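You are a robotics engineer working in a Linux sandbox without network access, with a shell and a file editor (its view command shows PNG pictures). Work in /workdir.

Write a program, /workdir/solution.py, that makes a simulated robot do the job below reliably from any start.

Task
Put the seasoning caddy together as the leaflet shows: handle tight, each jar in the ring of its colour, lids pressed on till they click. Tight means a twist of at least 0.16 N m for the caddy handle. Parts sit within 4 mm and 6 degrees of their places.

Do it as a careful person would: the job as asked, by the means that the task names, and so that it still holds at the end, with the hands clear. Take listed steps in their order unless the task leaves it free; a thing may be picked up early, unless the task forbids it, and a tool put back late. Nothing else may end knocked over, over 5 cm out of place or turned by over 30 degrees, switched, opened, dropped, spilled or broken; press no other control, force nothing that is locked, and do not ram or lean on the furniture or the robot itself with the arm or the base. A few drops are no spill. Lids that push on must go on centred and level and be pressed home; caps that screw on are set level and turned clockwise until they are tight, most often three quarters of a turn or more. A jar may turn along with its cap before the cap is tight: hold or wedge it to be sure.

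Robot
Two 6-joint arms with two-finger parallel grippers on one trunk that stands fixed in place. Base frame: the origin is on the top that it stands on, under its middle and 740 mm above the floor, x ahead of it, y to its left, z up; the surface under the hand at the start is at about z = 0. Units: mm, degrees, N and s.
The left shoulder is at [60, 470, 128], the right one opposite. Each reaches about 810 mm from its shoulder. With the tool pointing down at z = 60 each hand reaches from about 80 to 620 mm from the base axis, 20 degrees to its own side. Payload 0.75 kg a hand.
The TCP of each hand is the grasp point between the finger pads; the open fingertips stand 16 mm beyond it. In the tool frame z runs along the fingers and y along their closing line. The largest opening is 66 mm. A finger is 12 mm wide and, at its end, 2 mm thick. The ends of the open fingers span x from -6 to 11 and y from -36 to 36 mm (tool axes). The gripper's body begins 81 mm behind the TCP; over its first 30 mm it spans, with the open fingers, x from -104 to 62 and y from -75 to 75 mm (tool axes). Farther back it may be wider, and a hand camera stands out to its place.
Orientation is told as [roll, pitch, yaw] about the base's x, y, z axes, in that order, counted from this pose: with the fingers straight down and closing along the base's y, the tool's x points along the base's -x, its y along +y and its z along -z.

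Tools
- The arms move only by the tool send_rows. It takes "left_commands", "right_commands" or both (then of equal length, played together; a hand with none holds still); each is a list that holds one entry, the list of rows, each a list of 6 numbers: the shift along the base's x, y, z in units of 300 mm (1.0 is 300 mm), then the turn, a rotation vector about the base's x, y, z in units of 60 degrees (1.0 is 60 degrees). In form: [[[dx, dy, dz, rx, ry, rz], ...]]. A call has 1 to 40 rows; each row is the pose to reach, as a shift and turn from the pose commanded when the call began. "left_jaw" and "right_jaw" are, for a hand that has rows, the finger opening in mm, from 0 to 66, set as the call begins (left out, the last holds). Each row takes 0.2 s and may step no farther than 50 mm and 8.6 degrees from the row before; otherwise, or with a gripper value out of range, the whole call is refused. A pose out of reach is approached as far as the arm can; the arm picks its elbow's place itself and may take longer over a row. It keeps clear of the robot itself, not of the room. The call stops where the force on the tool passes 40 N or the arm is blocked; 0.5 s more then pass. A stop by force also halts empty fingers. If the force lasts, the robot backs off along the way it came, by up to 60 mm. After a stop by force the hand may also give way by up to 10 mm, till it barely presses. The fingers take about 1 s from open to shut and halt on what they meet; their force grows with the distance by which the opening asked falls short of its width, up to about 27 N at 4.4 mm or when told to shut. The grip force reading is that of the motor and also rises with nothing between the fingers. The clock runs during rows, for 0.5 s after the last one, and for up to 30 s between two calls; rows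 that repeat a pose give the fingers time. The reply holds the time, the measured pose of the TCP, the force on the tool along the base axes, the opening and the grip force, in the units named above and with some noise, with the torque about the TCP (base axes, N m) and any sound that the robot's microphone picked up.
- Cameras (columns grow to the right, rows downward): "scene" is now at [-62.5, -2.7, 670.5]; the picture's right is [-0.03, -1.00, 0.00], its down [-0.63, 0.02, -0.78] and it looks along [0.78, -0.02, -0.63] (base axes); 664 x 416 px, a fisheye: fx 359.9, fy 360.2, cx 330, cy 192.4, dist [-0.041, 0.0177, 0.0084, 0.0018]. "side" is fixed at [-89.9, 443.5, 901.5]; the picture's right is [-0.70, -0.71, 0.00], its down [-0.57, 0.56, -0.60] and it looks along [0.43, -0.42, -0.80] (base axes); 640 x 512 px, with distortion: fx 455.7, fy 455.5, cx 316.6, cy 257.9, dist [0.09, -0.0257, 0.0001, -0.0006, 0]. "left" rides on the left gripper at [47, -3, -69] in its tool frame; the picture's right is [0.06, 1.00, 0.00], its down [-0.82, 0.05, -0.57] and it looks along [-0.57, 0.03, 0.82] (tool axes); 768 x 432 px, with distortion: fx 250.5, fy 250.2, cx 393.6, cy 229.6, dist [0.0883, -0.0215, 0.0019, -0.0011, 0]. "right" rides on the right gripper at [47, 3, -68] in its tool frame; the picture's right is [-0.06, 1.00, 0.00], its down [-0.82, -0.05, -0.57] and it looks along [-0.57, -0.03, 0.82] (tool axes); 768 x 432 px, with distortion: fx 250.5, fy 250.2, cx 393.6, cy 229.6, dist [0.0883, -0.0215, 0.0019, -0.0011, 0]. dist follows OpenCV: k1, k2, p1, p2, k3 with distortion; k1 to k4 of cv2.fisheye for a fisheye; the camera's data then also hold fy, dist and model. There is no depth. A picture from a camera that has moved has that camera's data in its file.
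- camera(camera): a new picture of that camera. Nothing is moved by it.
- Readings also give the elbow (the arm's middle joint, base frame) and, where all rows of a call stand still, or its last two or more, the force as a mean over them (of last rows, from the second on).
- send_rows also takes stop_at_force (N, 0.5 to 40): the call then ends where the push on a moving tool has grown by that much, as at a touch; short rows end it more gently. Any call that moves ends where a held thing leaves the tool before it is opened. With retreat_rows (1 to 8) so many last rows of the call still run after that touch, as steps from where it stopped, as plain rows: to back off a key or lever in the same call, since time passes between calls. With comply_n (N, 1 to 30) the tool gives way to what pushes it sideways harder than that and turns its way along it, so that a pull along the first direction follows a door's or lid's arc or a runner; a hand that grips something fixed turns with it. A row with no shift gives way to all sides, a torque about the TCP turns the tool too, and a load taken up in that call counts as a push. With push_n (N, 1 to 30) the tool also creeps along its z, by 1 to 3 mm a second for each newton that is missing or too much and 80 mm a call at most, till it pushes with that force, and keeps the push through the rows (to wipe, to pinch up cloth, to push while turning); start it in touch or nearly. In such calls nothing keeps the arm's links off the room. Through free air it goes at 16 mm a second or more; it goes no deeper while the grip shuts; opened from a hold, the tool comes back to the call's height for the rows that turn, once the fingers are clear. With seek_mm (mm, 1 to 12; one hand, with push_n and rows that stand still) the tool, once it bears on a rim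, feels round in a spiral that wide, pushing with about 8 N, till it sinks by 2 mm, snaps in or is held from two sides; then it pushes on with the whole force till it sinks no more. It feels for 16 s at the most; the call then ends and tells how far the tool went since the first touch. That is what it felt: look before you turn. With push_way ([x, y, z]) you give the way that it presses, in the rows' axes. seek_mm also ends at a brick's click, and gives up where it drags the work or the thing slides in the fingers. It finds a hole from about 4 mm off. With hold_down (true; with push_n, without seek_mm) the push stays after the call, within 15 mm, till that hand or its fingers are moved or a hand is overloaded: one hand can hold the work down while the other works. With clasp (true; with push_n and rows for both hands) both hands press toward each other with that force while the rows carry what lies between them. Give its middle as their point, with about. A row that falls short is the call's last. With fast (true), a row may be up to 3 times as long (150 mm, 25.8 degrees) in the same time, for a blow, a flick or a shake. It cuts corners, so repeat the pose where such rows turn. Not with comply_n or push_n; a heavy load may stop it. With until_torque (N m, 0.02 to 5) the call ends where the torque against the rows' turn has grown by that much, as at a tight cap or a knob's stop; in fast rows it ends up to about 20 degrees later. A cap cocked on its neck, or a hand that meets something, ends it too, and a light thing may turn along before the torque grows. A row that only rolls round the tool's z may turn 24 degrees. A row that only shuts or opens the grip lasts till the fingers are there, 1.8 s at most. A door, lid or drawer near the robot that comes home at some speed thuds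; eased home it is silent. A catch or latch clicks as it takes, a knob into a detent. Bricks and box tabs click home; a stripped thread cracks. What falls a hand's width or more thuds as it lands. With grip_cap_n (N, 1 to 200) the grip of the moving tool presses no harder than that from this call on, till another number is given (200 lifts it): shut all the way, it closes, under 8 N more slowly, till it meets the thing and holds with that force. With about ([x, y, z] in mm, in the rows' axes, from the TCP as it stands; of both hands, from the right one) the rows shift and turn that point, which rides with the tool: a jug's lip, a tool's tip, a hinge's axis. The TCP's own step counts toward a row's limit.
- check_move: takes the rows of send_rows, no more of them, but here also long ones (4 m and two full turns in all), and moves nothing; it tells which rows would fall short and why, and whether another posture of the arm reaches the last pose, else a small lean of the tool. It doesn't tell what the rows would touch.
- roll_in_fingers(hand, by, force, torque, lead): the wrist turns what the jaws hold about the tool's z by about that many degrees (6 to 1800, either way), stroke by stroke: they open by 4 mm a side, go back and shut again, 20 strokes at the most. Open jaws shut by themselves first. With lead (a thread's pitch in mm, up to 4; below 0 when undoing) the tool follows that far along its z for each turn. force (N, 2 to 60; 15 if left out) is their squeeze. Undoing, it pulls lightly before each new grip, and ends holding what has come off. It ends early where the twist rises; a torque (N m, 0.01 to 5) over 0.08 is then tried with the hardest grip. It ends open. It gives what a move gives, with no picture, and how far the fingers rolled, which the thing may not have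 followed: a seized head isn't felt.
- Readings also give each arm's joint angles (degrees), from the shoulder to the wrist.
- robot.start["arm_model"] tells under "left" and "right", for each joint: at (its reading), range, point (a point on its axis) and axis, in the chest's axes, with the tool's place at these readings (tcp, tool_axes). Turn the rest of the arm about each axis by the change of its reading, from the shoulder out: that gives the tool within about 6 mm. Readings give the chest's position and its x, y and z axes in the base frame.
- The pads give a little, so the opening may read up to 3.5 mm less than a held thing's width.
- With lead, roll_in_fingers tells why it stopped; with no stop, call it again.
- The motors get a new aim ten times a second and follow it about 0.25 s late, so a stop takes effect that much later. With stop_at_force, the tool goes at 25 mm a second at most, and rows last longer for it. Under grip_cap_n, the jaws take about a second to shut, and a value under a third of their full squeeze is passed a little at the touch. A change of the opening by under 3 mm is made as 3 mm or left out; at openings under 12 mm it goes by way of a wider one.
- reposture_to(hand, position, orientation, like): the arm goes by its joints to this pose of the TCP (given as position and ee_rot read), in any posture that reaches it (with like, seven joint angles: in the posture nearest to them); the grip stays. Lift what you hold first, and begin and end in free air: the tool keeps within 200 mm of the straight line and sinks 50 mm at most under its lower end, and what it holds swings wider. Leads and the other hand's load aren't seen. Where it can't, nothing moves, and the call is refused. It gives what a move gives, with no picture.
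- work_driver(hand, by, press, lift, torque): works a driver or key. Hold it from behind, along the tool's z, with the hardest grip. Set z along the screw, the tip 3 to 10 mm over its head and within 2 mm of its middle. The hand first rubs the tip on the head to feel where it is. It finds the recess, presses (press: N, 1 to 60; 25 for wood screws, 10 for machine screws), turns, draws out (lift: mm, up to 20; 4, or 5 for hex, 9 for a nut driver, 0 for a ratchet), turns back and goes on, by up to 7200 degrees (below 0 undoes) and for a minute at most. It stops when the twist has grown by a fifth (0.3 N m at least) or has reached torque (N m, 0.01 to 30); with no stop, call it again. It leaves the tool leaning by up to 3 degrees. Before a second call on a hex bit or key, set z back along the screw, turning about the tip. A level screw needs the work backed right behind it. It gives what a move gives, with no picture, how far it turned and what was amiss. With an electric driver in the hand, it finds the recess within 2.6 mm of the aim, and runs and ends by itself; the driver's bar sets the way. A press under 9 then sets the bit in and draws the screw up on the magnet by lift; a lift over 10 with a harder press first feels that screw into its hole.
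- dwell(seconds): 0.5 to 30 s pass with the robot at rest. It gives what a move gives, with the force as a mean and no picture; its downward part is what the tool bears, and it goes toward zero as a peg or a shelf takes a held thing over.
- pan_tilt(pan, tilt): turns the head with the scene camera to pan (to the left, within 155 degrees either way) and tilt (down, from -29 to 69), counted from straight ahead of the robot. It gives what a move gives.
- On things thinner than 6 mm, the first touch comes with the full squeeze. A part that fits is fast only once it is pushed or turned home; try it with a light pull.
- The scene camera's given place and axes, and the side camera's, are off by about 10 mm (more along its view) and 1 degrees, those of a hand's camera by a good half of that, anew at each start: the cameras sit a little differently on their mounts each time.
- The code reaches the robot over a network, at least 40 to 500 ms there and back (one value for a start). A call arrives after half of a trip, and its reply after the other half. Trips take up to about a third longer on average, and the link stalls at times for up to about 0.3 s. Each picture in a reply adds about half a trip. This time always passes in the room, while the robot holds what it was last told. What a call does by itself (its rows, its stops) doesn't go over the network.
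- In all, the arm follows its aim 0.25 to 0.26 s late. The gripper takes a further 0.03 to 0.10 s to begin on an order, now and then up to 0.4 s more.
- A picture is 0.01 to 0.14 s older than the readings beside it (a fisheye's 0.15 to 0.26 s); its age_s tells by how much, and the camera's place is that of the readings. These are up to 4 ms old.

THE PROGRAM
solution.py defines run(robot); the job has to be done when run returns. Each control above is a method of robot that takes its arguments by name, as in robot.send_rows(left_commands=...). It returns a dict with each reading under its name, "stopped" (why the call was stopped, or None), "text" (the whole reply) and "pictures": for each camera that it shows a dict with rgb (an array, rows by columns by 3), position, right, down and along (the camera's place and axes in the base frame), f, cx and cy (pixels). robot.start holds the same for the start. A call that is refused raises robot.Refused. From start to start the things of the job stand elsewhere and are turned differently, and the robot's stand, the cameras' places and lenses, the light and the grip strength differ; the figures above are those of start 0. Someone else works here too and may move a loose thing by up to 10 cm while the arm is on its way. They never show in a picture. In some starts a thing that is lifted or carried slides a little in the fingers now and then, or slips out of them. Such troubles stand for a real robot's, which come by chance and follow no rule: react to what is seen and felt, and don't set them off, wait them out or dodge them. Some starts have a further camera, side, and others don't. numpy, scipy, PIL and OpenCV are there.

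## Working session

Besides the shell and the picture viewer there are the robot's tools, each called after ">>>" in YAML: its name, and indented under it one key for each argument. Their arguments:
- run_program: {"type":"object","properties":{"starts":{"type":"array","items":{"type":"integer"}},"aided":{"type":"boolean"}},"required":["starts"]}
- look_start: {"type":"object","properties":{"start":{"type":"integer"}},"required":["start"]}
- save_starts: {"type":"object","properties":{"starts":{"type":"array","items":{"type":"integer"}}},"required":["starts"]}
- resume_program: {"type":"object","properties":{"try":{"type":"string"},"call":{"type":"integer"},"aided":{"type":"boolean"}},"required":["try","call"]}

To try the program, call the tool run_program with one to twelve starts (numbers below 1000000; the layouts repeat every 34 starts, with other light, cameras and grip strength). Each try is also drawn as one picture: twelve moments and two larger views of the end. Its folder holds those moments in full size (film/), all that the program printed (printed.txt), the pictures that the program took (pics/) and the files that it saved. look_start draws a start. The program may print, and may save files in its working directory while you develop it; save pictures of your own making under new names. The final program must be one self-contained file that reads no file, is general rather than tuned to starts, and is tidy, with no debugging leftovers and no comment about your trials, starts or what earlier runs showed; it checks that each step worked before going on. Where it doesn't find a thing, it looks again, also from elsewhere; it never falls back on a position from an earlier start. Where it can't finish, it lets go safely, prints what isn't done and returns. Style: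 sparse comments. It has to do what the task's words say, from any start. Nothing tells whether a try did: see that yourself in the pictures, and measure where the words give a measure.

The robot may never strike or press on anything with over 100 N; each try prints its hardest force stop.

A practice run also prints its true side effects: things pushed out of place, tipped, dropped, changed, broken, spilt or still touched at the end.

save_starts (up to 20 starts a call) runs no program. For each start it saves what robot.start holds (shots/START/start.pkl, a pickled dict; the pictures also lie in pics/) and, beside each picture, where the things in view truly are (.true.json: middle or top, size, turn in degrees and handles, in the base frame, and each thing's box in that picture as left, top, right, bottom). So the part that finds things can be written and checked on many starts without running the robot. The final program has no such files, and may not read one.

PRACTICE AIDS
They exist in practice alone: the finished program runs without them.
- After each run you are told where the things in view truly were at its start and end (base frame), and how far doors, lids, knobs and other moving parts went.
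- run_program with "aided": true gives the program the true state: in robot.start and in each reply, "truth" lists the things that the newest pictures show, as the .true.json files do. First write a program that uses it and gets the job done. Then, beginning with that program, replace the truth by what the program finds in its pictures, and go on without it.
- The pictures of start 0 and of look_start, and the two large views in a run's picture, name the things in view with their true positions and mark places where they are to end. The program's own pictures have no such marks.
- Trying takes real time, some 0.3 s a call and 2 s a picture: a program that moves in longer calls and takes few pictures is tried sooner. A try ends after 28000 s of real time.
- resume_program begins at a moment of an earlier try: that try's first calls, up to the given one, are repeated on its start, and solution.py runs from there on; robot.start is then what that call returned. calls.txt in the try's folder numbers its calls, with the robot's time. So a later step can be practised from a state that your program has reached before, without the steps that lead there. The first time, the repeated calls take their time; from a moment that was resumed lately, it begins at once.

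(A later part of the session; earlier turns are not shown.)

```bash
cd /workdir && cat src/a_geom* src/b_arm*
```

```text
"""Assembles the seasoning caddy: spacers, plate, handle, jars, lids, spoons. Units: mm, degrees."""
import functools
import itertools

import cv2
import numpy as np
from scipy.spatial.transform import Rotation

UP = np.array([0.0, 0.0, 1.0])
DOWNWARD = np.diag([-1.0, 1.0, -1.0])
CORNERS = np.array([(1, 1), (-1, 1), (-1, -1), (1, -1)], float)


class Retry(Exception):
    """A step went wrong in a way that a fresh look at the doubted thing may mend."""

    def __init__(self, why, doubted=None):
        super().__init__(why)
        self.doubted = doubted


class GiveUp(Exception):
    """The job can't be finished."""


# ---------------------------------------------------------------- geometry

def norm(v, axis=-1):
    return np.sqrt(np.sum(np.square(v), axis=axis))


def unit(v):
    v = np.asarray(v, float)
    return v / (norm(v)[..., None] + 1e-12)


def wrap(angle, period=360.0):
    return (angle + period / 2) % period - period / 2


def turn(vector):
    return Rotation.from_rotvec(vector, degrees=True).as_matrix()


def spin(axis, angle):
    """Rotation matrices about one coordinate axis."""
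    angle = np.radians(angle)
    R = np.zeros(np.shape(angle) + (3, 3))
    i, j = (axis + 1) % 3, (axis + 2) % 3
    R[..., axis, axis] = 1
    R[..., i, i] = R[..., j, j] = np.cos(angle)
    R[..., j, i] = np.sin(angle)
    R[..., i, j] = -np.sin(angle)
    return R


def swing(a, b):
    """The shortest rotation vector that takes direction a to b."""
    axis = np.cross(a, b)
    if norm(axis) < 1e-9 and np.dot(a, b) < 0:
        return 180 * unit(np.cross(a, [0.6, 0.8, 0.0]))
    return unit(axis) * np.degrees(np.arctan2(norm(axis), np.dot(a, b)))


def pose(R=None, p=(0, 0, 0)):
    R = np.eye(3) if R is None else R
    T = np.zeros(np.broadcast_shapes(R.shape[:-2], np.shape(p)[:-1]) + (4, 4))
    T[..., :3, :3], T[..., :3, 3], T[..., 3, 3] = R, p, 1
    return T


def flat(x, y, z=0.0, yaw=0.0):
    return pose(spin(2, yaw), (x, y, z))


def inverse(T):
    R = np.swapaxes(T[..., :3, :3], -1, -2)
    return pose(R, -(R @ T[..., :3, 3:])[..., 0])


def carry(T, points):
    return np.asarray(points, float) @ np.swapaxes(T[..., :3, :3], -1, -2) + (
        T[:3, 3] if T.ndim == 2 else T[..., None, :3, 3])


def shifted(T, shift):
    return pose(T[..., :3, :3], T[..., :3, 3] + shift)


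def twist(T):
    return np.concatenate([T[..., :3, 3], Rotation.from_matrix(T[..., :3, :3]).as_rotvec(degrees=True)], -1)


def apart(A, B):
    """The shift and the rotation vector that take pose B to A."""
    return np.concatenate([A[..., :3, 3] - B[..., :3, 3], twist(A @ inverse(B))[..., 3:]], -1)


def untwist(x):
    x = np.asarray(x, float)
    return pose(turn(x[..., 3:]), x[..., :3])


def yaw_of(T):
    return np.degrees(np.arctan2(T[..., 1, 0] - T[..., 0, 1], T[..., 0, 0] + T[..., 1, 1]))


def bearing(v):
    return np.degrees(np.arctan2(v[..., 1], v[..., 0]))


def lean_of(T):
    return np.degrees(np.arccos(np.clip(T[..., 2, 2], -1, 1)))


def tool_turn(yaw, pitch=0.0, roll=0.0):
    """Fingers down; a positive pitch lowers the camera's side of the hand."""
    return spin(2, yaw) @ spin(1, -np.asarray(pitch, float)) @ spin(0, roll) @ DOWNWARD


# ---------------------------------------------------------------- arms

ELBOW_SET, UPPER_RISE, FOREARM, WRIST_TO_TCP = 59.55, 300.0, 300.0, 199.8
JOINT_LOW = np.array([-170.0, -100, 24, -100, 14, -167])
JOINT_HIGH = np.array([170.0, 67, 174, 100, 122, 167])
JOINT_PLAY = np.array([0.25, 0.54, 0.47, 0.12, 0.13, 0.29])


def forward(q):
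    """The tool's pose from the shoulder for joint angles q."""
    q = np.asarray(q, float)
    upper = spin(2, q[..., 0]) @ spin(1, q[..., 1])
    fore = upper @ spin(1, q[..., 2])
    R = fore @ spin(2, q[..., 3]) @ spin(1, q[..., 4]) @ spin(2, q[..., 5])
    return pose(R, upper @ [ELBOW_SET, 0, UPPER_RISE] + fore[..., 2] * FOREARM + R[..., 2] * WRIST_TO_TCP)


def backward(T):
    """Joint angles for poses from the shoulder; the elbow's is negative beyond reach."""
    wrist = T[..., :3, 3] - T[..., :3, 2] * WRIST_TO_TCP
    out, high = norm(wrist[..., :2]), wrist[..., 2]
    upper, bent = np.hypot(ELBOW_SET, UPPER_RISE), np.arctan2(ELBOW_SET, UPPER_RISE)
    cosine = (out ** 2 + high ** 2 - upper ** 2 - FOREARM ** 2) / (2 * upper * FOREARM)
    fold = np.arccos(np.clip(cosine, -1, 1))
    lift = np.arctan2(out, high) - np.arctan2(FOREARM * np.sin(fold), upper + FOREARM * np.cos(fold)) - bent
    q0, q1, q2 = bearing(wrist), np.degrees(lift), np.degrees(fold + bent)
    W = np.swapaxes(spin(2, q0) @ spin(1, q1 + q2), -1, -2) @ T[..., :3, :3]
    q5 = np.degrees(np.arctan2(W[..., 2, 1], -W[..., 2, 0]))
    return np.stack([q0, q1, q2 - 500 * np.maximum(cosine - 1, 0), bearing(W[..., :3, 2]), lean_of(W), q5], -1)


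def sag(q):
    """By how much the joints' aims must differ from q to bear the arm's weight."""
    upper, fore = np.sin(np.radians([q[..., 1] + 11.2, q[..., 1] + q[..., 2]]))
    tool = forward(q * [0, 1, 1, 1, 1, 1])[..., 0, 2]
    elbow = 0.55 * fore + 0.2 * tool
    return -np.stack([0 * tool, 0.85 * upper + elbow, elbow, 0 * tool, 0.3 * tool, 0 * tool], -1)


def straight(A, B, step=20.0, angle=6.0):
    """Poses along a straight line, without the first."""
    shift, rotation = B[:3, 3] - A[:3, 3], twist(B @ inverse(A))[3:]
    n = int(max(norm(shift) / step, norm(rotation) / angle)) + 1
    t = np.arange(1, n + 1)[:, None] / n
    return pose(turn(t * rotation) @ A[:3, :3], A[:3, 3] + t * shift)


class Arm:
    """One arm. Poses are true ones: the readings put right by the calibration."""

    SPREAD = np.array([0.8, 0.6, 0.6, 2.5, 2.5, 3.5, 5.0, 4.0, 6.0, 0.6, 0.6, 0.6,
                       1.5, 1.5, 0.5, 0.1, 0.1, 0.1])

    def __init__(self, robot, side):
        self.robot, self.side = robot, side
        start = robot.start
        self.shoulder = np.add(start["arm_model"][side]["point"][1], start["chest position"])
        self.errors = np.zeros(18)  # joint offsets, camera mount, shoulder mount
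        self.note(start)
        self.anchor()
        self.lens = inverse(self.read_pose(start)) @ camera_pose(start["pictures"][side])
        self.load, self.grip = None, None  # the thing held, and its pose in the tool's frame
        self.parked = False

    def read_pose(self, reply):
        R = Rotation.from_euler("xyz", reply[self.side + "_ee_rot"], degrees=True).as_matrix()
        return pose(R @ DOWNWARD, reply[self.side + "_position"])

    def note(self, reply):
        self.q = backward(shifted(self.read_pose(reply), -self.shoulder))
        self.width, self.force = reply[self.side + "_width"], np.array(reply[self.side + "_contact_force"])
        self.clock = reply["clock"]  #DBG

    def tool_at(self, q, errors=None):
        errors = self.errors if errors is None else errors
        return shifted(untwist(errors[12:]) @ forward(q + errors[:6]), self.shoulder)

    def mount(self, errors=None):
        errors = self.errors if errors is None else errors
        return pose(turn(errors[9:12]) @ self.lens[:3, :3], self.lens[:3, 3] + errors[6:9])

    @property
    def tool(self):
        return self.tool_at(self.q)

    def joints(self, T):
        q = backward(inverse(untwist(self.errors[12:])) @ shifted(T, -self.shoulder)) - self.errors[:6]
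        q[..., 5] = wrap(q[..., 5])
        return q

    def slack(self, T):
        """How many degrees the tightest joint has to spare at these poses."""
        q = self.joints(T)
        return np.minimum(q - JOINT_LOW, JOINT_HIGH - q).min(-1)

    def within_reach(self, T, pull=0.0):
        """The pose, drawn toward the middle of the arm's range as far as needed, and then some."""
        out = (T[:3, 3] - self.shoulder) * [1, 1, 0]
        options = shifted(T, np.arange(0, 200, 5)[:, None] * unit(out) * np.sign(350 - norm(out)))
        return options[min(np.argmax(self.slack(options) > -1) + int(pull / 5), 39)]

    def route(self, A, B):
        """Poses from A to B by the joints, with a load kept as level as the arm allows."""
        ends = self.joints(np.array([A, B]))
        steps = np.abs(apart(*(self.tool_at(np.linspace(*ends, 13)[part]) for part in (slice(1, 13), slice(12)))))
        t = np.linspace(0, 1, int(12 * max(norm(steps[:, :3]).max() / 44, norm(steps[:, 3:]).max() / 7.6)) + 2)[1:, None]
        path = self.tool_at(ends[0] + t * (ends[1] - ends[0]))
        if self.load:
            axes = path[:, :3, :3] @ self.grip[:3, 2]
            wanted = unit((1 - t) * (A[:3, :3] @ self.grip[:3, 2]) + t * axes[-1])
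            righting = np.array([swing(a, b) for a, b in zip(axes, wanted)])
            for share in (1, 0.6, 0.3):
                level = pose(turn(share * righting) @ path[:, :3, :3], path[:, :3, 3])
                if self.slack(level).min() > -1.5:
                    return level
        return path

    def aims_for(self, joints):
        """The aims that lead through these joint angles, each joint aimed ahead by its friction band."""
        last, aims = self.meant, [self.aim]
        lead = self.aim - last - sag(last)
        for q in joints:
            moves = np.abs(q - last) > 0.04
            lead = np.where(moves, np.sign(q - last) * JOINT_PLAY, lead * [0, 1, 1, 1, 1, 1])
            last = np.where(moves, q, last)
            aim = last + sag(last) + lead
            step = apart(forward(aim), forward(aims[-1]))
            aims += list(np.linspace(aims[-1], aim, int(max(norm(step[:3]) / 47, norm(step[3:]) / 8.2)) + 2)[1:])
        return np.array(aims[1:])

    def send(self, aims, jaw=None, learn=0.0):
        """Plays the aims as rows. A share of the miss, in free air, is put down to the aim lying elsewhere."""
        T, origin = forward(aims), forward(self.aim)
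        rows = np.c_[(T[:, :3, 3] - origin[:3, 3]) / 300, twist(T @ inverse(origin))[:, 3:] / 60]
        options = {self.side + "_commands": [rows.round(6).tolist()]}
        if jaw is not None:
            options[self.side + "_jaw"] = float(np.clip(jaw, 0, 66))
        expected = self.q
        for middle in aims - sag(aims):
            expected = np.clip(expected, middle - JOINT_PLAY, middle + JOINT_PLAY)
        try:
            reply = self.robot.send_rows(**options)
        except self.robot.Refused as why:
            raise Retry(f"a move was refused: {why}")
        self.note(reply)
        self.aim = aims[-1] + learn * (self.q - expected)
        dbg(self.side, len(rows), 'learn', learn, 'miss', apart(forward(self.q), forward(expected)), 'dq', 10 * (self.q - expected), 'q', self.q, 'F', self.force, 'w', self.width, reply['stopped'] or '', to='arm')  #DBG
        if reply["stopped"] or "out of reach" in reply["text"]:
            self.anchor()
        return reply

    def anchor(self):
        """Takes up the aim anew after the robot has set it by itself."""
        self.aim, self.meant, self.landings = self.q + sag(self.q), self.q, 0

    def run(self, joints, jaw=None, learn=1.0, pressing=False):
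        if np.minimum(joints - JOINT_LOW, JOINT_HIGH - joints).min() < -6:
            raise Retry("a pose is out of reach")
        aims, self.meant = self.aims_for(joints), joints[-1]
        if learn == 1:
            self.landings = 0
        for part in np.array_split(aims, (len(aims) + 39) // 40):
            reply = self.send(part, jaw, learn)
            if reply["stopped"] and not pressing:
                raise Retry("the hand was stopped: " + reply["stopped"])
        return reply

    def follow(self, path, **options):
        return self.run(self.joints(path), **options)

    def rise(self, height, **options):
        goal = self.within_reach(shifted(self.tool, height * UP))
        return self.follow(np.concatenate([straight(self.tool, goal, 15), [goal]]), **options)

    def sink_to(self, T, **options):
        return self.follow(np.concatenate([straight(self.tool_at(self.meant), T, 5), [T]]), learn=0.0, **options)

    def sink(self, depth, **options):
        return self.sink_to(shifted(self.tool_at(self.meant), -depth * UP), **options)

    def roll_to(self, angle):
        """Turns the last joint alone; gives the torque against a clockwise turn."""
        path = np.linspace(self.meant, np.r_[self.meant[:5], angle], int(abs(angle - self.meant[5]) / 8.1) + 2)
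        return self.run(path[1:], learn=0.0)[self.side + "_wrist_torque"][2]

    def relax(self):
        """Stops pressing, and stays where it is."""
        self.meant = self.q
        return self.send((self.q + sag(self.q))[None])

    def set_jaw(self, width):
        return self.send(self.aim[None], width)

    def arrive(self, T, points, within, tries=4, stroke=1.0):
        """Comes down on a pose, always from the same side, till these points of the tool are true to it."""
        q = self.joints(T)
        back = self.joints(shifted(T, 12 * UP)) - q
        back = stroke * np.where(back < 0, -1, 1) * np.maximum(np.abs(back), 0.5)
        for attempt in range(tries):
            self.landings += 1
            self.run(q + back * np.array([1, 1, 0.5, 0, 0])[:, None], learn=max(0.9 / self.landings, 0.25))
            miss = carry(self.tool, points) - carry(T, points)
            dbg('    arrive', miss.mean(0), norm(miss[:, :2]).max())  #DBG
            if norm(miss[:, :2]).max() < within * (1 + 0.15 * attempt) and np.abs(miss[:, 2]).max() < 3:
                break
```

```bash
cd /workdir && cat src/c_view* src/d_shapes*
```

```text
# ---------------------------------------------------------------- pictures

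FINGER_RIM = np.array([(-29, 200, -60), (-29, 7.9, -60), (-1.7, 0.3, 16.5), (8.7, 0, 16.5), (20.6, 30, -46), (22.5, 200, -46)])


def camera_pose(picture):
    R = Rotation.from_matrix(np.c_[picture["right"], picture["down"], picture["along"]]).as_matrix()
    return pose(R, picture["position"])


def sample(image, uv):
    """Interpolated values at pixel places of any shape."""
    spots = np.ascontiguousarray(uv, np.float32).reshape(-1, 2)
    count = len(spots)
    spots = np.concatenate([spots, np.zeros((1024 - count % 1024, 2), np.float32)]).reshape(-1, 1024, 2)
    values = cv2.remap(image, spots, None, cv2.INTER_LINEAR, borderMode=cv2.BORDER_REPLICATE)
    return values.reshape((-1,) + image.shape[2:])[:count].reshape(uv.shape[:-1] + image.shape[2:])


class View:
    """A picture and its camera. A hand camera's pose follows the arm's calibration."""

    def __init__(self, picture, arm=None):
        self.picture, self.arm = picture, arm
        self.stand = camera_pose(picture)
        self.grains = {}
        if arm:
            self.q = backward(shifted(self.stand @ inverse(arm.lens), -arm.shoulder))
            self.width = arm.width
        self.unmask()

    @property
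    def pose(self):
        return self.arm.tool_at(self.q) @ self.arm.mount() if self.arm else self.stand

    def pixels(self, points):
        """Pixel places of points in the camera's frame."""
        p, k = self.picture, self.picture["dist"]
        depth = np.maximum(points[..., 2], 1e-3)
        x, y = points[..., 0] / depth, points[..., 1] / depth
        r2 = x * x + y * y + 1e-12
        if p["model"] == "fisheye":
            t = np.arctan(np.sqrt(r2))
            t2 = np.minimum(t * t, 1.5)
            gain = t * (1 + t2 * (k[0] + t2 * (k[1] + t2 * (k[2] + t2 * k[3])))) / np.sqrt(r2)
            u, v = x * gain, y * gain
        else:
            t2 = np.minimum(r2, 3.2)
            gain = 1 + t2 * (k[0] + t2 * (k[1] + t2 * k[4]))
            near = t2 / r2
            u = x * gain + near * (2 * k[2] * x * y + k[3] * (r2 + 2 * x * x))
            v = y * gain + near * (2 * k[3] * x * y + k[2] * (r2 + 2 * y * y))
        return np.clip(np.stack([p["f"] * u + p["cx"], p["fy"] * v + p["cy"]], -1), -3000, 3000)

    def project(self, points):
        return self.pixels(carry(inverse(self.pose), points))

    def ground(self, uv, z):
        """Where the rays through these pixels meet a level plane."""
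        uv = np.asarray(uv, float)
        rays = np.zeros(uv.shape[:-1] + (3,)) + UP
        for _ in range(12):
            gain = 1 + np.sum(rays[..., :2] ** 2, -1, keepdims=True) * (self.picture["model"] == "fisheye")
            rays[..., :2] += 0.85 * gain * (uv - self.pixels(rays)) / self.picture["f"]
        C = self.pose
        rays = rays @ C[:3, :3].T
        return C[:3, 3] + rays * (z - C[2, 3]) / np.minimum(rays[..., 2:], -1e-3)

    def sees(self, uv):
        rows, columns = self.free.shape
        return self.free[np.clip(uv[..., 1].astype(int), 0, rows - 1), np.clip(uv[..., 0].astype(int), 0, columns - 1)] > 0

    def hide(self, outline, margin=3):
        """Masks a polygon of pixel places."""
        outline = [np.round(outline).astype(np.int32)]
        cv2.fillPoly(self.free, outline, 0)
        cv2.polylines(self.free, outline, True, 0, 2 * margin)

    def hide_thing(self, kind, M):
        local = carry(inverse(self.pose) @ M, kind.skin)
        if (local[:, 2] > 10).any():
            self.hide(cv2.convexHull(self.pixels(local[local[:, 2] > 10]).astype(np.float32))[:, 0])

    def unmask(self):
        self.free = np.zeros(self.picture["rgb"].shape[:2], np.uint8)
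        self.free[4:-4, 4:-4] = 1
        if self.arm:
            rim = np.vstack([np.linspace(a, b, 12) for a, b in zip(FINGER_RIM, FINGER_RIM[1:])]) + [0, self.width / 2, 0]
            for side in (1, -1):
                self.hide(self.pixels(carry(inverse(self.arm.mount()), rim * [1, side, 1])))

    def despeckled(self):
        size = 9 if self.arm else 3
        return cv2.medianBlur(cv2.medianBlur(self.picture["rgb"], size), size)

    @functools.lru_cache(6)
    def image(self, plain=False):
        return cv2.GaussianBlur((self.despeckled if plain else self.picture["rgb"]).astype(np.float32), (0, 0), 0.7)

    def grain(self, uv, plain, blur):
        """The way that edges run at these pixels, as the cosine and sine of twice their normal's angle."""
        shrink = 2 if blur > 2 else 1
        if (plain, blur) not in self.grains:
            soft = cv2.GaussianBlur(40 * np.log(self.image(plain) + 25), (0, 0), blur)
            gx, gy = (cv2.Sobel(soft, -1, *way)[::shrink, ::shrink] * (blur + 0.7) / 8 for way in ((1, 0), (0, 1)))
            xx, xy, yy = (cv2.transform(g, np.ones((1, 3))) for g in (gx * gx, gx * gy, gy * gy))
            self.grains[plain, blur] = (128 + 127 * cv2.merge([xx - yy, 2 * xy]) / (xx + yy + 3)[..., None]).round().astype(np.uint8)
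        return (sample(self.grains[plain, blur], uv / shrink).astype(np.float32) - 128) / 127

    def tint(self, points, plain=False):
        """The logarithms of red to green and of green to blue at these points."""
        uv = self.project(points)
        tint = -np.diff(np.log(sample(self.image(plain), uv) + 8))
        return np.where(self.sees(uv)[..., None], tint, np.nan)


def traced(view, T, points, tangents):
    """Pixel places and normals of edge points at pose T in the camera's frame."""
    uv = view.pixels(carry(T, points))
    along = unit(view.pixels(carry(T, points + 0.2 * tangents)) - uv)
    return uv, along[..., ::-1] * [1, -1]


def find_edges(image, uv, normals, reach):
    """For each point, the offset along its normal and the strength of the likeliest edge."""
    steps = np.arange(-reach - 1, reach + 1.01, 0.5)
    spots = uv[:, None] + steps[:, None] * normals[:, None]
    aside = 1.2 * normals[:, None, ::-1] * [1, -1]
    profile = sample(image, np.stack([spots - aside, spots, spots + aside])).mean(0)
    rise = 40 * norm(profile[:, 2:] - profile[:, :-2]) / (profile.mean((1, 2))[:, None] + 25)
    steps = steps[1:-1]
    peak = (rise[:, 1:-1] >= rise[:, :-2]) & (rise[:, 1:-1] > rise[:, 2:])
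    merit = peak * np.sqrt(rise[:, 1:-1]) * np.exp(-(steps[1:-1] / reach) ** 2)
    i, j = np.arange(len(uv)), merit.argmax(1) + 1
    a, b, c = rise[i, j - 1], rise[i, j], rise[i, j + 1]
    return steps[j] + 0.5 * np.clip(0.5 * (a - c) / (a - 2 * b + c - 1e-9), -1, 1), b * (merit.max(1) > 0)


class Fit:
    """The pose of a shape, fitted to the edges in some views. Spread is the prior on its twist in a frame."""

    def __init__(self, shape, M, views, spread, reaches=(5, 3, 2, 1.5), frame=None, prior=None):
        prior, cameras = M if prior is None else prior, [view.pose for view in views]
        A = np.eye(6)
        if frame is not None:
            A[:3, 3:] = np.radians(np.cross(np.eye(3), frame[:3, 3] - M[:3, 3]).T)
            A = np.kron(np.eye(2), frame[:3, :3].T) @ A
        stiffness = A.T @ (A / np.square(spread)[:, None])
        for reach in reaches:
            rows = [self.measure(shape, M, view, C, reach) for view, C in zip(views, cameras)]
            J, offsets, strength = (np.concatenate(part) for part in zip(*rows))
            step = np.zeros(6)
            for scale in (0.6, 0.4, 0.3, 0.25):
                miss = offsets - J @ step
                weight = np.clip(strength / 2.5 - 0.2, 0, 1) / (1 + (miss / (scale * reach)) ** 2) ** 2 / 0.5 ** 2
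                self.information = J.T @ (J * weight[:, None])
                step = np.linalg.solve(self.information + stiffness, J.T @ (weight * offsets) - stiffness @ apart(M, prior))
            M = pose(turn(step[3:]) @ M[:3, :3], M[:3, 3] + step[:3])
        self.pose, self.count = M, len(miss)
        self.share = np.sum((np.abs(miss) < 0.6) * np.clip(strength - 0.5, 0, 1)) / (len(miss) + 3)

    @staticmethod
    def measure(shape, M, view, C, reach):
        T = inverse(C) @ M
        points, tangents = shape.edges(inverse(T)[:3, 3])
        uv, normals = traced(view, T, points, tangents)
        seen = view.sees(uv) & view.sees(uv + reach * normals) & view.sees(uv - reach * normals)
        points, uv, normals = points[seen], uv[seen], normals[seen]
        pull = np.einsum("anb,nb->na", view.pixels(carry(T, points) + 0.1 * C[:3, None, :3]) - uv, normals) / 0.1
        J = np.c_[pull, np.radians(np.cross(points @ M[:3, :3].T, pull))]
        return (J,) + find_edges(view.image(shape.speckled), uv, normals, reach)


def outline_score(shape, M, shifts, view, blur):
    """How well edges run along the shape's outline at each shift of its pose, and the share in sight."""
    C = view.pose
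    T = inverse(C) @ M
    points, tangents = shape.edges(inverse(T)[:3, 3], coarse=True)
    normals = traced(view, T, points, tangents)[1]
    uv = view.pixels((carry(T, points) + (shifts @ C[:3, :3])[:, None]).astype(np.float32))
    nx, ny = normals.T.astype(np.float32)
    grain, seen = view.grain(uv, shape.speckled, blur), view.sees(uv)
    return np.mean(seen * (grain[..., 0] * (nx * nx - ny * ny) + grain[..., 1] * 2 * nx * ny), 1), seen.mean(1)


def grid(half, step):
    line = np.arange(-(half // step), half // step + 1) * step
    return np.array([(x, y, 0.0) for x in line for y in line])


def search(shape, poses, views, shifts, blur):
    """The best score and pose among these poses, each tried at all shifts."""
    best = (-9.0, poses[0])
    for M in poses:
        score, seen = np.sum([outline_score(shape, M, shifts, view, blur) for view in views], 0)
        score = score / (seen + 0.25)
        if score.max() > best[0]:
            best = (score.max(), shifted(M, shifts[score.argmax()]))
    return best


# ---------------------------------------------------------------- shapes

def circle(r, z, x=0.0, y=0.0, gap=2.5):
    count = max(int(2 * np.pi * r / gap), 12)
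    a = np.arange(count) * 2 * np.pi / count
    return np.c_[x + r * np.cos(a), y + r * np.sin(a), z + 0 * a, -np.sin(a), np.cos(a), 0 * a]


def stroke(a, b, gap=2.5):
    a, b = np.array(a, float), np.array(b, float)
    count = max(int(norm(b - a) / gap), 1)
    return np.c_[a + (np.arange(count)[:, None] + 0.5) / count * (b - a), np.tile(unit(b - a), (count, 1))]


def square(half, z, x=0.0, y=0.0):
    corners = half * CORNERS + [x, y]
    return [stroke([*a, z], [*b, z], 6) for a, b in zip(corners, np.roll(corners, 1, 0))]


class Shape:
    speckled = False
    sight = np.array([1.0, 2, 4, 7, 11, 16, 22, 30, 40, 52, 66])

    def edges(self, eye, coarse=False):
        """Points and tangents of the edges that show from this eye."""
        lines = self.lines(eye)
        if coarse:
            lines = lines[::len(lines) // 110 + 1]
        ways = unit(eye - lines[:, :3])
        probes = lines[:, None, :3] + ways[:, None] * self.sight[:, None]
        lines = lines[~self.covers(probes).any(1)]
        return lines[:, :3], lines[:, 3:]


class Lathe(Shape):
    """A turned shape: its profile as (radius, height), and the circles that show as edges even off its outline."""

    def __init__(self, profile, rims, at=(0, 0), gap=2.5):
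        self.r, self.z = np.array(profile, float).T
        self.at, self.gap = np.r_[at, 0.0], gap
        self.rims = np.vstack([circle(r, z, *at, gap) for r, z in rims])
        normals = np.c_[np.r_[0, np.diff(self.z), 0], np.r_[-1, -np.diff(self.r), 1]]
        self.bends = [(circle(r, z, *at, gap), r, z, normals[i:i + 2]) for i, (r, z) in enumerate(profile) if (r, z) not in rims]

    def lines(self, eye):
        eye, lines = eye - self.at, [self.rims]
        for ring, r, z, normals in self.bends:
            facing = np.outer((ring[:, :2] - self.at[:2]) @ eye[:2] / r - r, normals[:, 0]) + (eye[2] - z) * normals[:, 1]
            lines.append(ring[facing.prod(1) < 0])
        for r0, r1, z0, z1 in zip(self.r, self.r[1:], self.z, self.z[1:]):
            cosine = (r0 + (eye[2] - z0) * (r1 - r0) / max(z1 - z0, 1e-3)) / (norm(eye[:2]) + 1e-6)
            if z1 - z0 > 0.5 and abs(cosine) < 1:
                gap = self.gap * norm(eye - z0 * UP) / np.sqrt(abs(norm(eye[:2]) ** 2 - r0 ** 2) + 1)
                for a in np.arctan2(eye[1], eye[0]) + np.arccos(cosine) * np.array([1, -1]):
                    way = np.array([np.cos(a), np.sin(a), 0])
                    lines.append(stroke(self.at + r0 * way + z0 * UP, self.at + r1 * way + z1 * UP, gap))
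        return np.vstack(lines)

    def covers(self, points):
        points = points - self.at
        return norm(points[..., :2]) < np.interp(points[..., 2], self.z, self.r, 0, 0) - 0.15


class Board(Shape):
    """A board with marks on its top and turned parts that stand on it."""

    def __init__(self, half, low, high, marks=(), posts=()):
        self.half, self.low, self.high, self.posts = half * np.ones(2), low, high, posts
        self.fixed = np.vstack(square(half, low) + square(half, high) + list(marks))

    def lines(self, eye):
        return np.vstack([self.fixed] + [post.lines(eye) for post in self.posts])

    def covers(self, points):
        height = points[..., 2]
        inside = (np.abs(points[..., :2]) < self.half).all(-1) & (height > self.low) & (height < self.high)
        for post in self.posts:
            inside |= post.covers(points)
        return inside


class Pile(Shape):
    """A thing and some further marks on it, as it shows past the things that stand on it."""

    sight = np.r_[1.0, 2, np.arange(4, 120, 6)]

    def __init__(self, thing, marks, things):
        self.shape, self.pose, self.marks, self.things = thing.kind.shape, thing.pose, marks, things

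    def lines(self, eye):
        return np.vstack([self.shape.lines(eye)] + self.marks)

    def covers(self, points):
        return self.shape.covers(points) | (gaps(self.things, carry(self.pose, points), 2.0) < 1.5)


class Spoon(Shape):
    """A stick with half an ellipsoid on top, its hollow toward x. The stick shows from a height on."""

    def __init__(self, shown, r=4.5, top=80, middle=(3.6, 0, 96), half=(7, 10.4, 14.1)):
        self.stick = Lathe([(r, shown), (r, top)], [(r, shown)])
        self.middle, self.half = np.array(middle, float), np.array(half, float)

    def lines(self, eye):
        eye_ = (eye - self.middle) / self.half
        way, far = unit(eye_), norm(eye_)
        ring = circle(1, 0, gap=0.2).reshape(-1, 2, 3)
        limb = np.sqrt(1 - far ** -2) * ring @ turn(swing(UP, way)).T + [way / far, 0 * way]
        bowl = np.concatenate([np.roll(ring, 1, -1), limb[limb[:, 0, 0] < -0.2]]) * self.half
        return np.vstack([self.stick.lines(eye), np.c_[bowl[:, 0] + self.middle, unit(bowl[:, 1])]])

    def covers(self, points):
        inner = (points - self.middle) / self.half
        return self.stick.covers(points) | (norm(inner) < 0.97) & (inner[..., 0] < 0)


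def block(half_x, half_y, low, high, x=0.0, y=0.0, corner=0.0):
    return x, y, (low + high) / 2, half_x, half_y, (high - low) / 2, corner


def drum(r, low, high, x=0.0, y=0.0):
    return block(r, r, low, high, x, y, r)


class Kind:
    """What a thing looks like, at rest and in the hand, and the room it takes."""

    def __init__(self, name, shape, solids, held=None):
        self.name, self.shape, self.held, self.solids = name, shape, held or shape, np.array(solids, float)
        self.low = (self.solids[:, :3] - self.solids[:, 3:6]).min(0)
        self.high = (self.solids[:, :3] + self.solids[:, 3:6]).max(0)
        self.middle = (self.low + self.high) / 2

    def skin(self):
        """Points over its surface."""
        points = []
        for x, y, z, half_x, half_y, half_z, corner in self.solids:
            rim = circle(half_x, 0, gap=10)[:, :3] if corner == half_x else np.vstack(square((half_x, half_y), 0))[::2, :3]
            points += [rim + [x, y, height] for height in np.linspace(z - half_z, z + half_z, int(half_z / 10) + 2)]
            if half_x > 50:
                points.append(grid(half_x, 18) + [x, y, z - half_z])
        return np.vstack(points)


SIDES = np.array([(1, 0), (0, 1), (-1, 0), (0, -1)], float)
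PINS, RINGS, SPOON_HOLES = 80 * CORNERS, 42 * CORNERS, 74 * SIDES
LABELS = [side for corner in CORNERS for side in square((28, 6), 0.2, *corner * [42, 85])]
RACK_HOLES = [(0, y) for y in (-105, -35, 35, 105)]
BOARD_TOP, PLATE_TOP, MAT_TOP = 18.0, 50.0, 10.0
WELL = PLATE_TOP - BOARD_TOP

BASE = Kind("base", Board(94.7, 4.2, 16.6, posts=[Lathe([(2.9, 18), (2.9, 52), (1.8, 54)], [(2.9, 18.2), (1.8, 54)], c) for c in PINS]
                          + [Lathe([(7.9, 18), (7.9, 44), (2.9, 44), (2.9, 60), (1.9, 62)], [(7.8, 18), (7.9, 44), (2.8, 44.4), (1.9, 62)])]),
            [block(95, 95, 0, 18), drum(8, 0, 44), drum(3, 0, 62)] + [drum(3, 0, 54, *c) for c in PINS])
PLATE = Kind("plate", Board(93, -6, 0, [circle(r, 0.25, *c, 5) for c in RINGS for r in (27.1, 34)] + [circle(3.9, 0)]
                            + [circle(4.05, 0, *c) for c in PINS] + [circle(5.6, 0, *c) for c in SPOON_HOLES]),
             [block(93, 93, -6, 0)] + [drum(8, -26, 0, *c) for c in SPOON_HOLES])
SPACER = Kind("spacer", Lathe([(7.9, 0), (7.9, 26)], [(7.9, 0), (7.9, 26), (4.3, 0), (4.3, 26)], gap=1.5), [drum(8, 0, 26)])
HANDLE = Kind("handle", Lathe([(8.9, 0), (8.9, 14), (5.9, 22.5), (5.9, 60.3), (13.7, 68.8), (13.7, 90), (10, 93.3)],
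                              [(8.9, 0)]),
              [drum(9, 0, 18), drum(6, 0, 70), drum(14, 64, 94)])
JAR = Kind("jar", Lathe([(25.7, 1.5), (25.7, 50)], [(25.7, 1.5), (25.7, 50), (25.9, 66)]), [drum(26.5, 0, 66)])
JAR.shape.speckled = True
LID = Kind("lid", Lathe([(22, 0), (22, 6), (26, 6), (26, 11), (8.8, 11), (8.8, 23.5), (7, 26)], [(26, 6), (26, 11), (8.8, 11), (8.8, 23.5)]),
           [drum(26.5, 0, 12), drum(9, 0, 26)])
SPOON = Kind("spoon", Spoon(29), [drum(4.5, 0, 85), block(4.5, 10.5, 82, 110, corner=4)], Spoon(0))
RACK = Kind("rack", Board((14, 125), 10, 37, [circle(5.6, 37, *c) for c in RACK_HOLES] + square((125, 158), MAT_TOP, -95)),
            [block(125, 158, 0, MAT_TOP, -95), block(14, 125, 0, 37)])
MAT = Kind("mat", Board((125, 145), 0, MAT_TOP), [block(125, 145, 0, MAT_TOP)] + [drum(2.5, 0, 22, x, 115) for x in range(-98, 99, 49)])
LEAFLET = Kind("leaflet", Board((148.5, 210.7), -0.5, 0), [block(151, 213, -120, 0)])
LEAFLET_LEAN = flat(0, 0, 6) @ pose(spin(1, -60)) @ flat(148.5, 0)
WALLS = Kind("walls", None, [block(100, 2000, 0, 2000, 305), block(2000, 100, 0, 2000, y=-745), block(300, 100, 0, 2000, y=900)])
TRUNK = Kind("trunk", None, [drum(55, 0, 45), drum(45, 0, 300, -10), drum(90, 250, 800, -60)])
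IDLE_HAND = Kind("idle hand", None, [drum(45, -20, 400), drum(115, 65, 400)])
ARM_FOOT = Kind("arm's foot", None, [drum(106, 0, 80), drum(72, 0, 170)])
```

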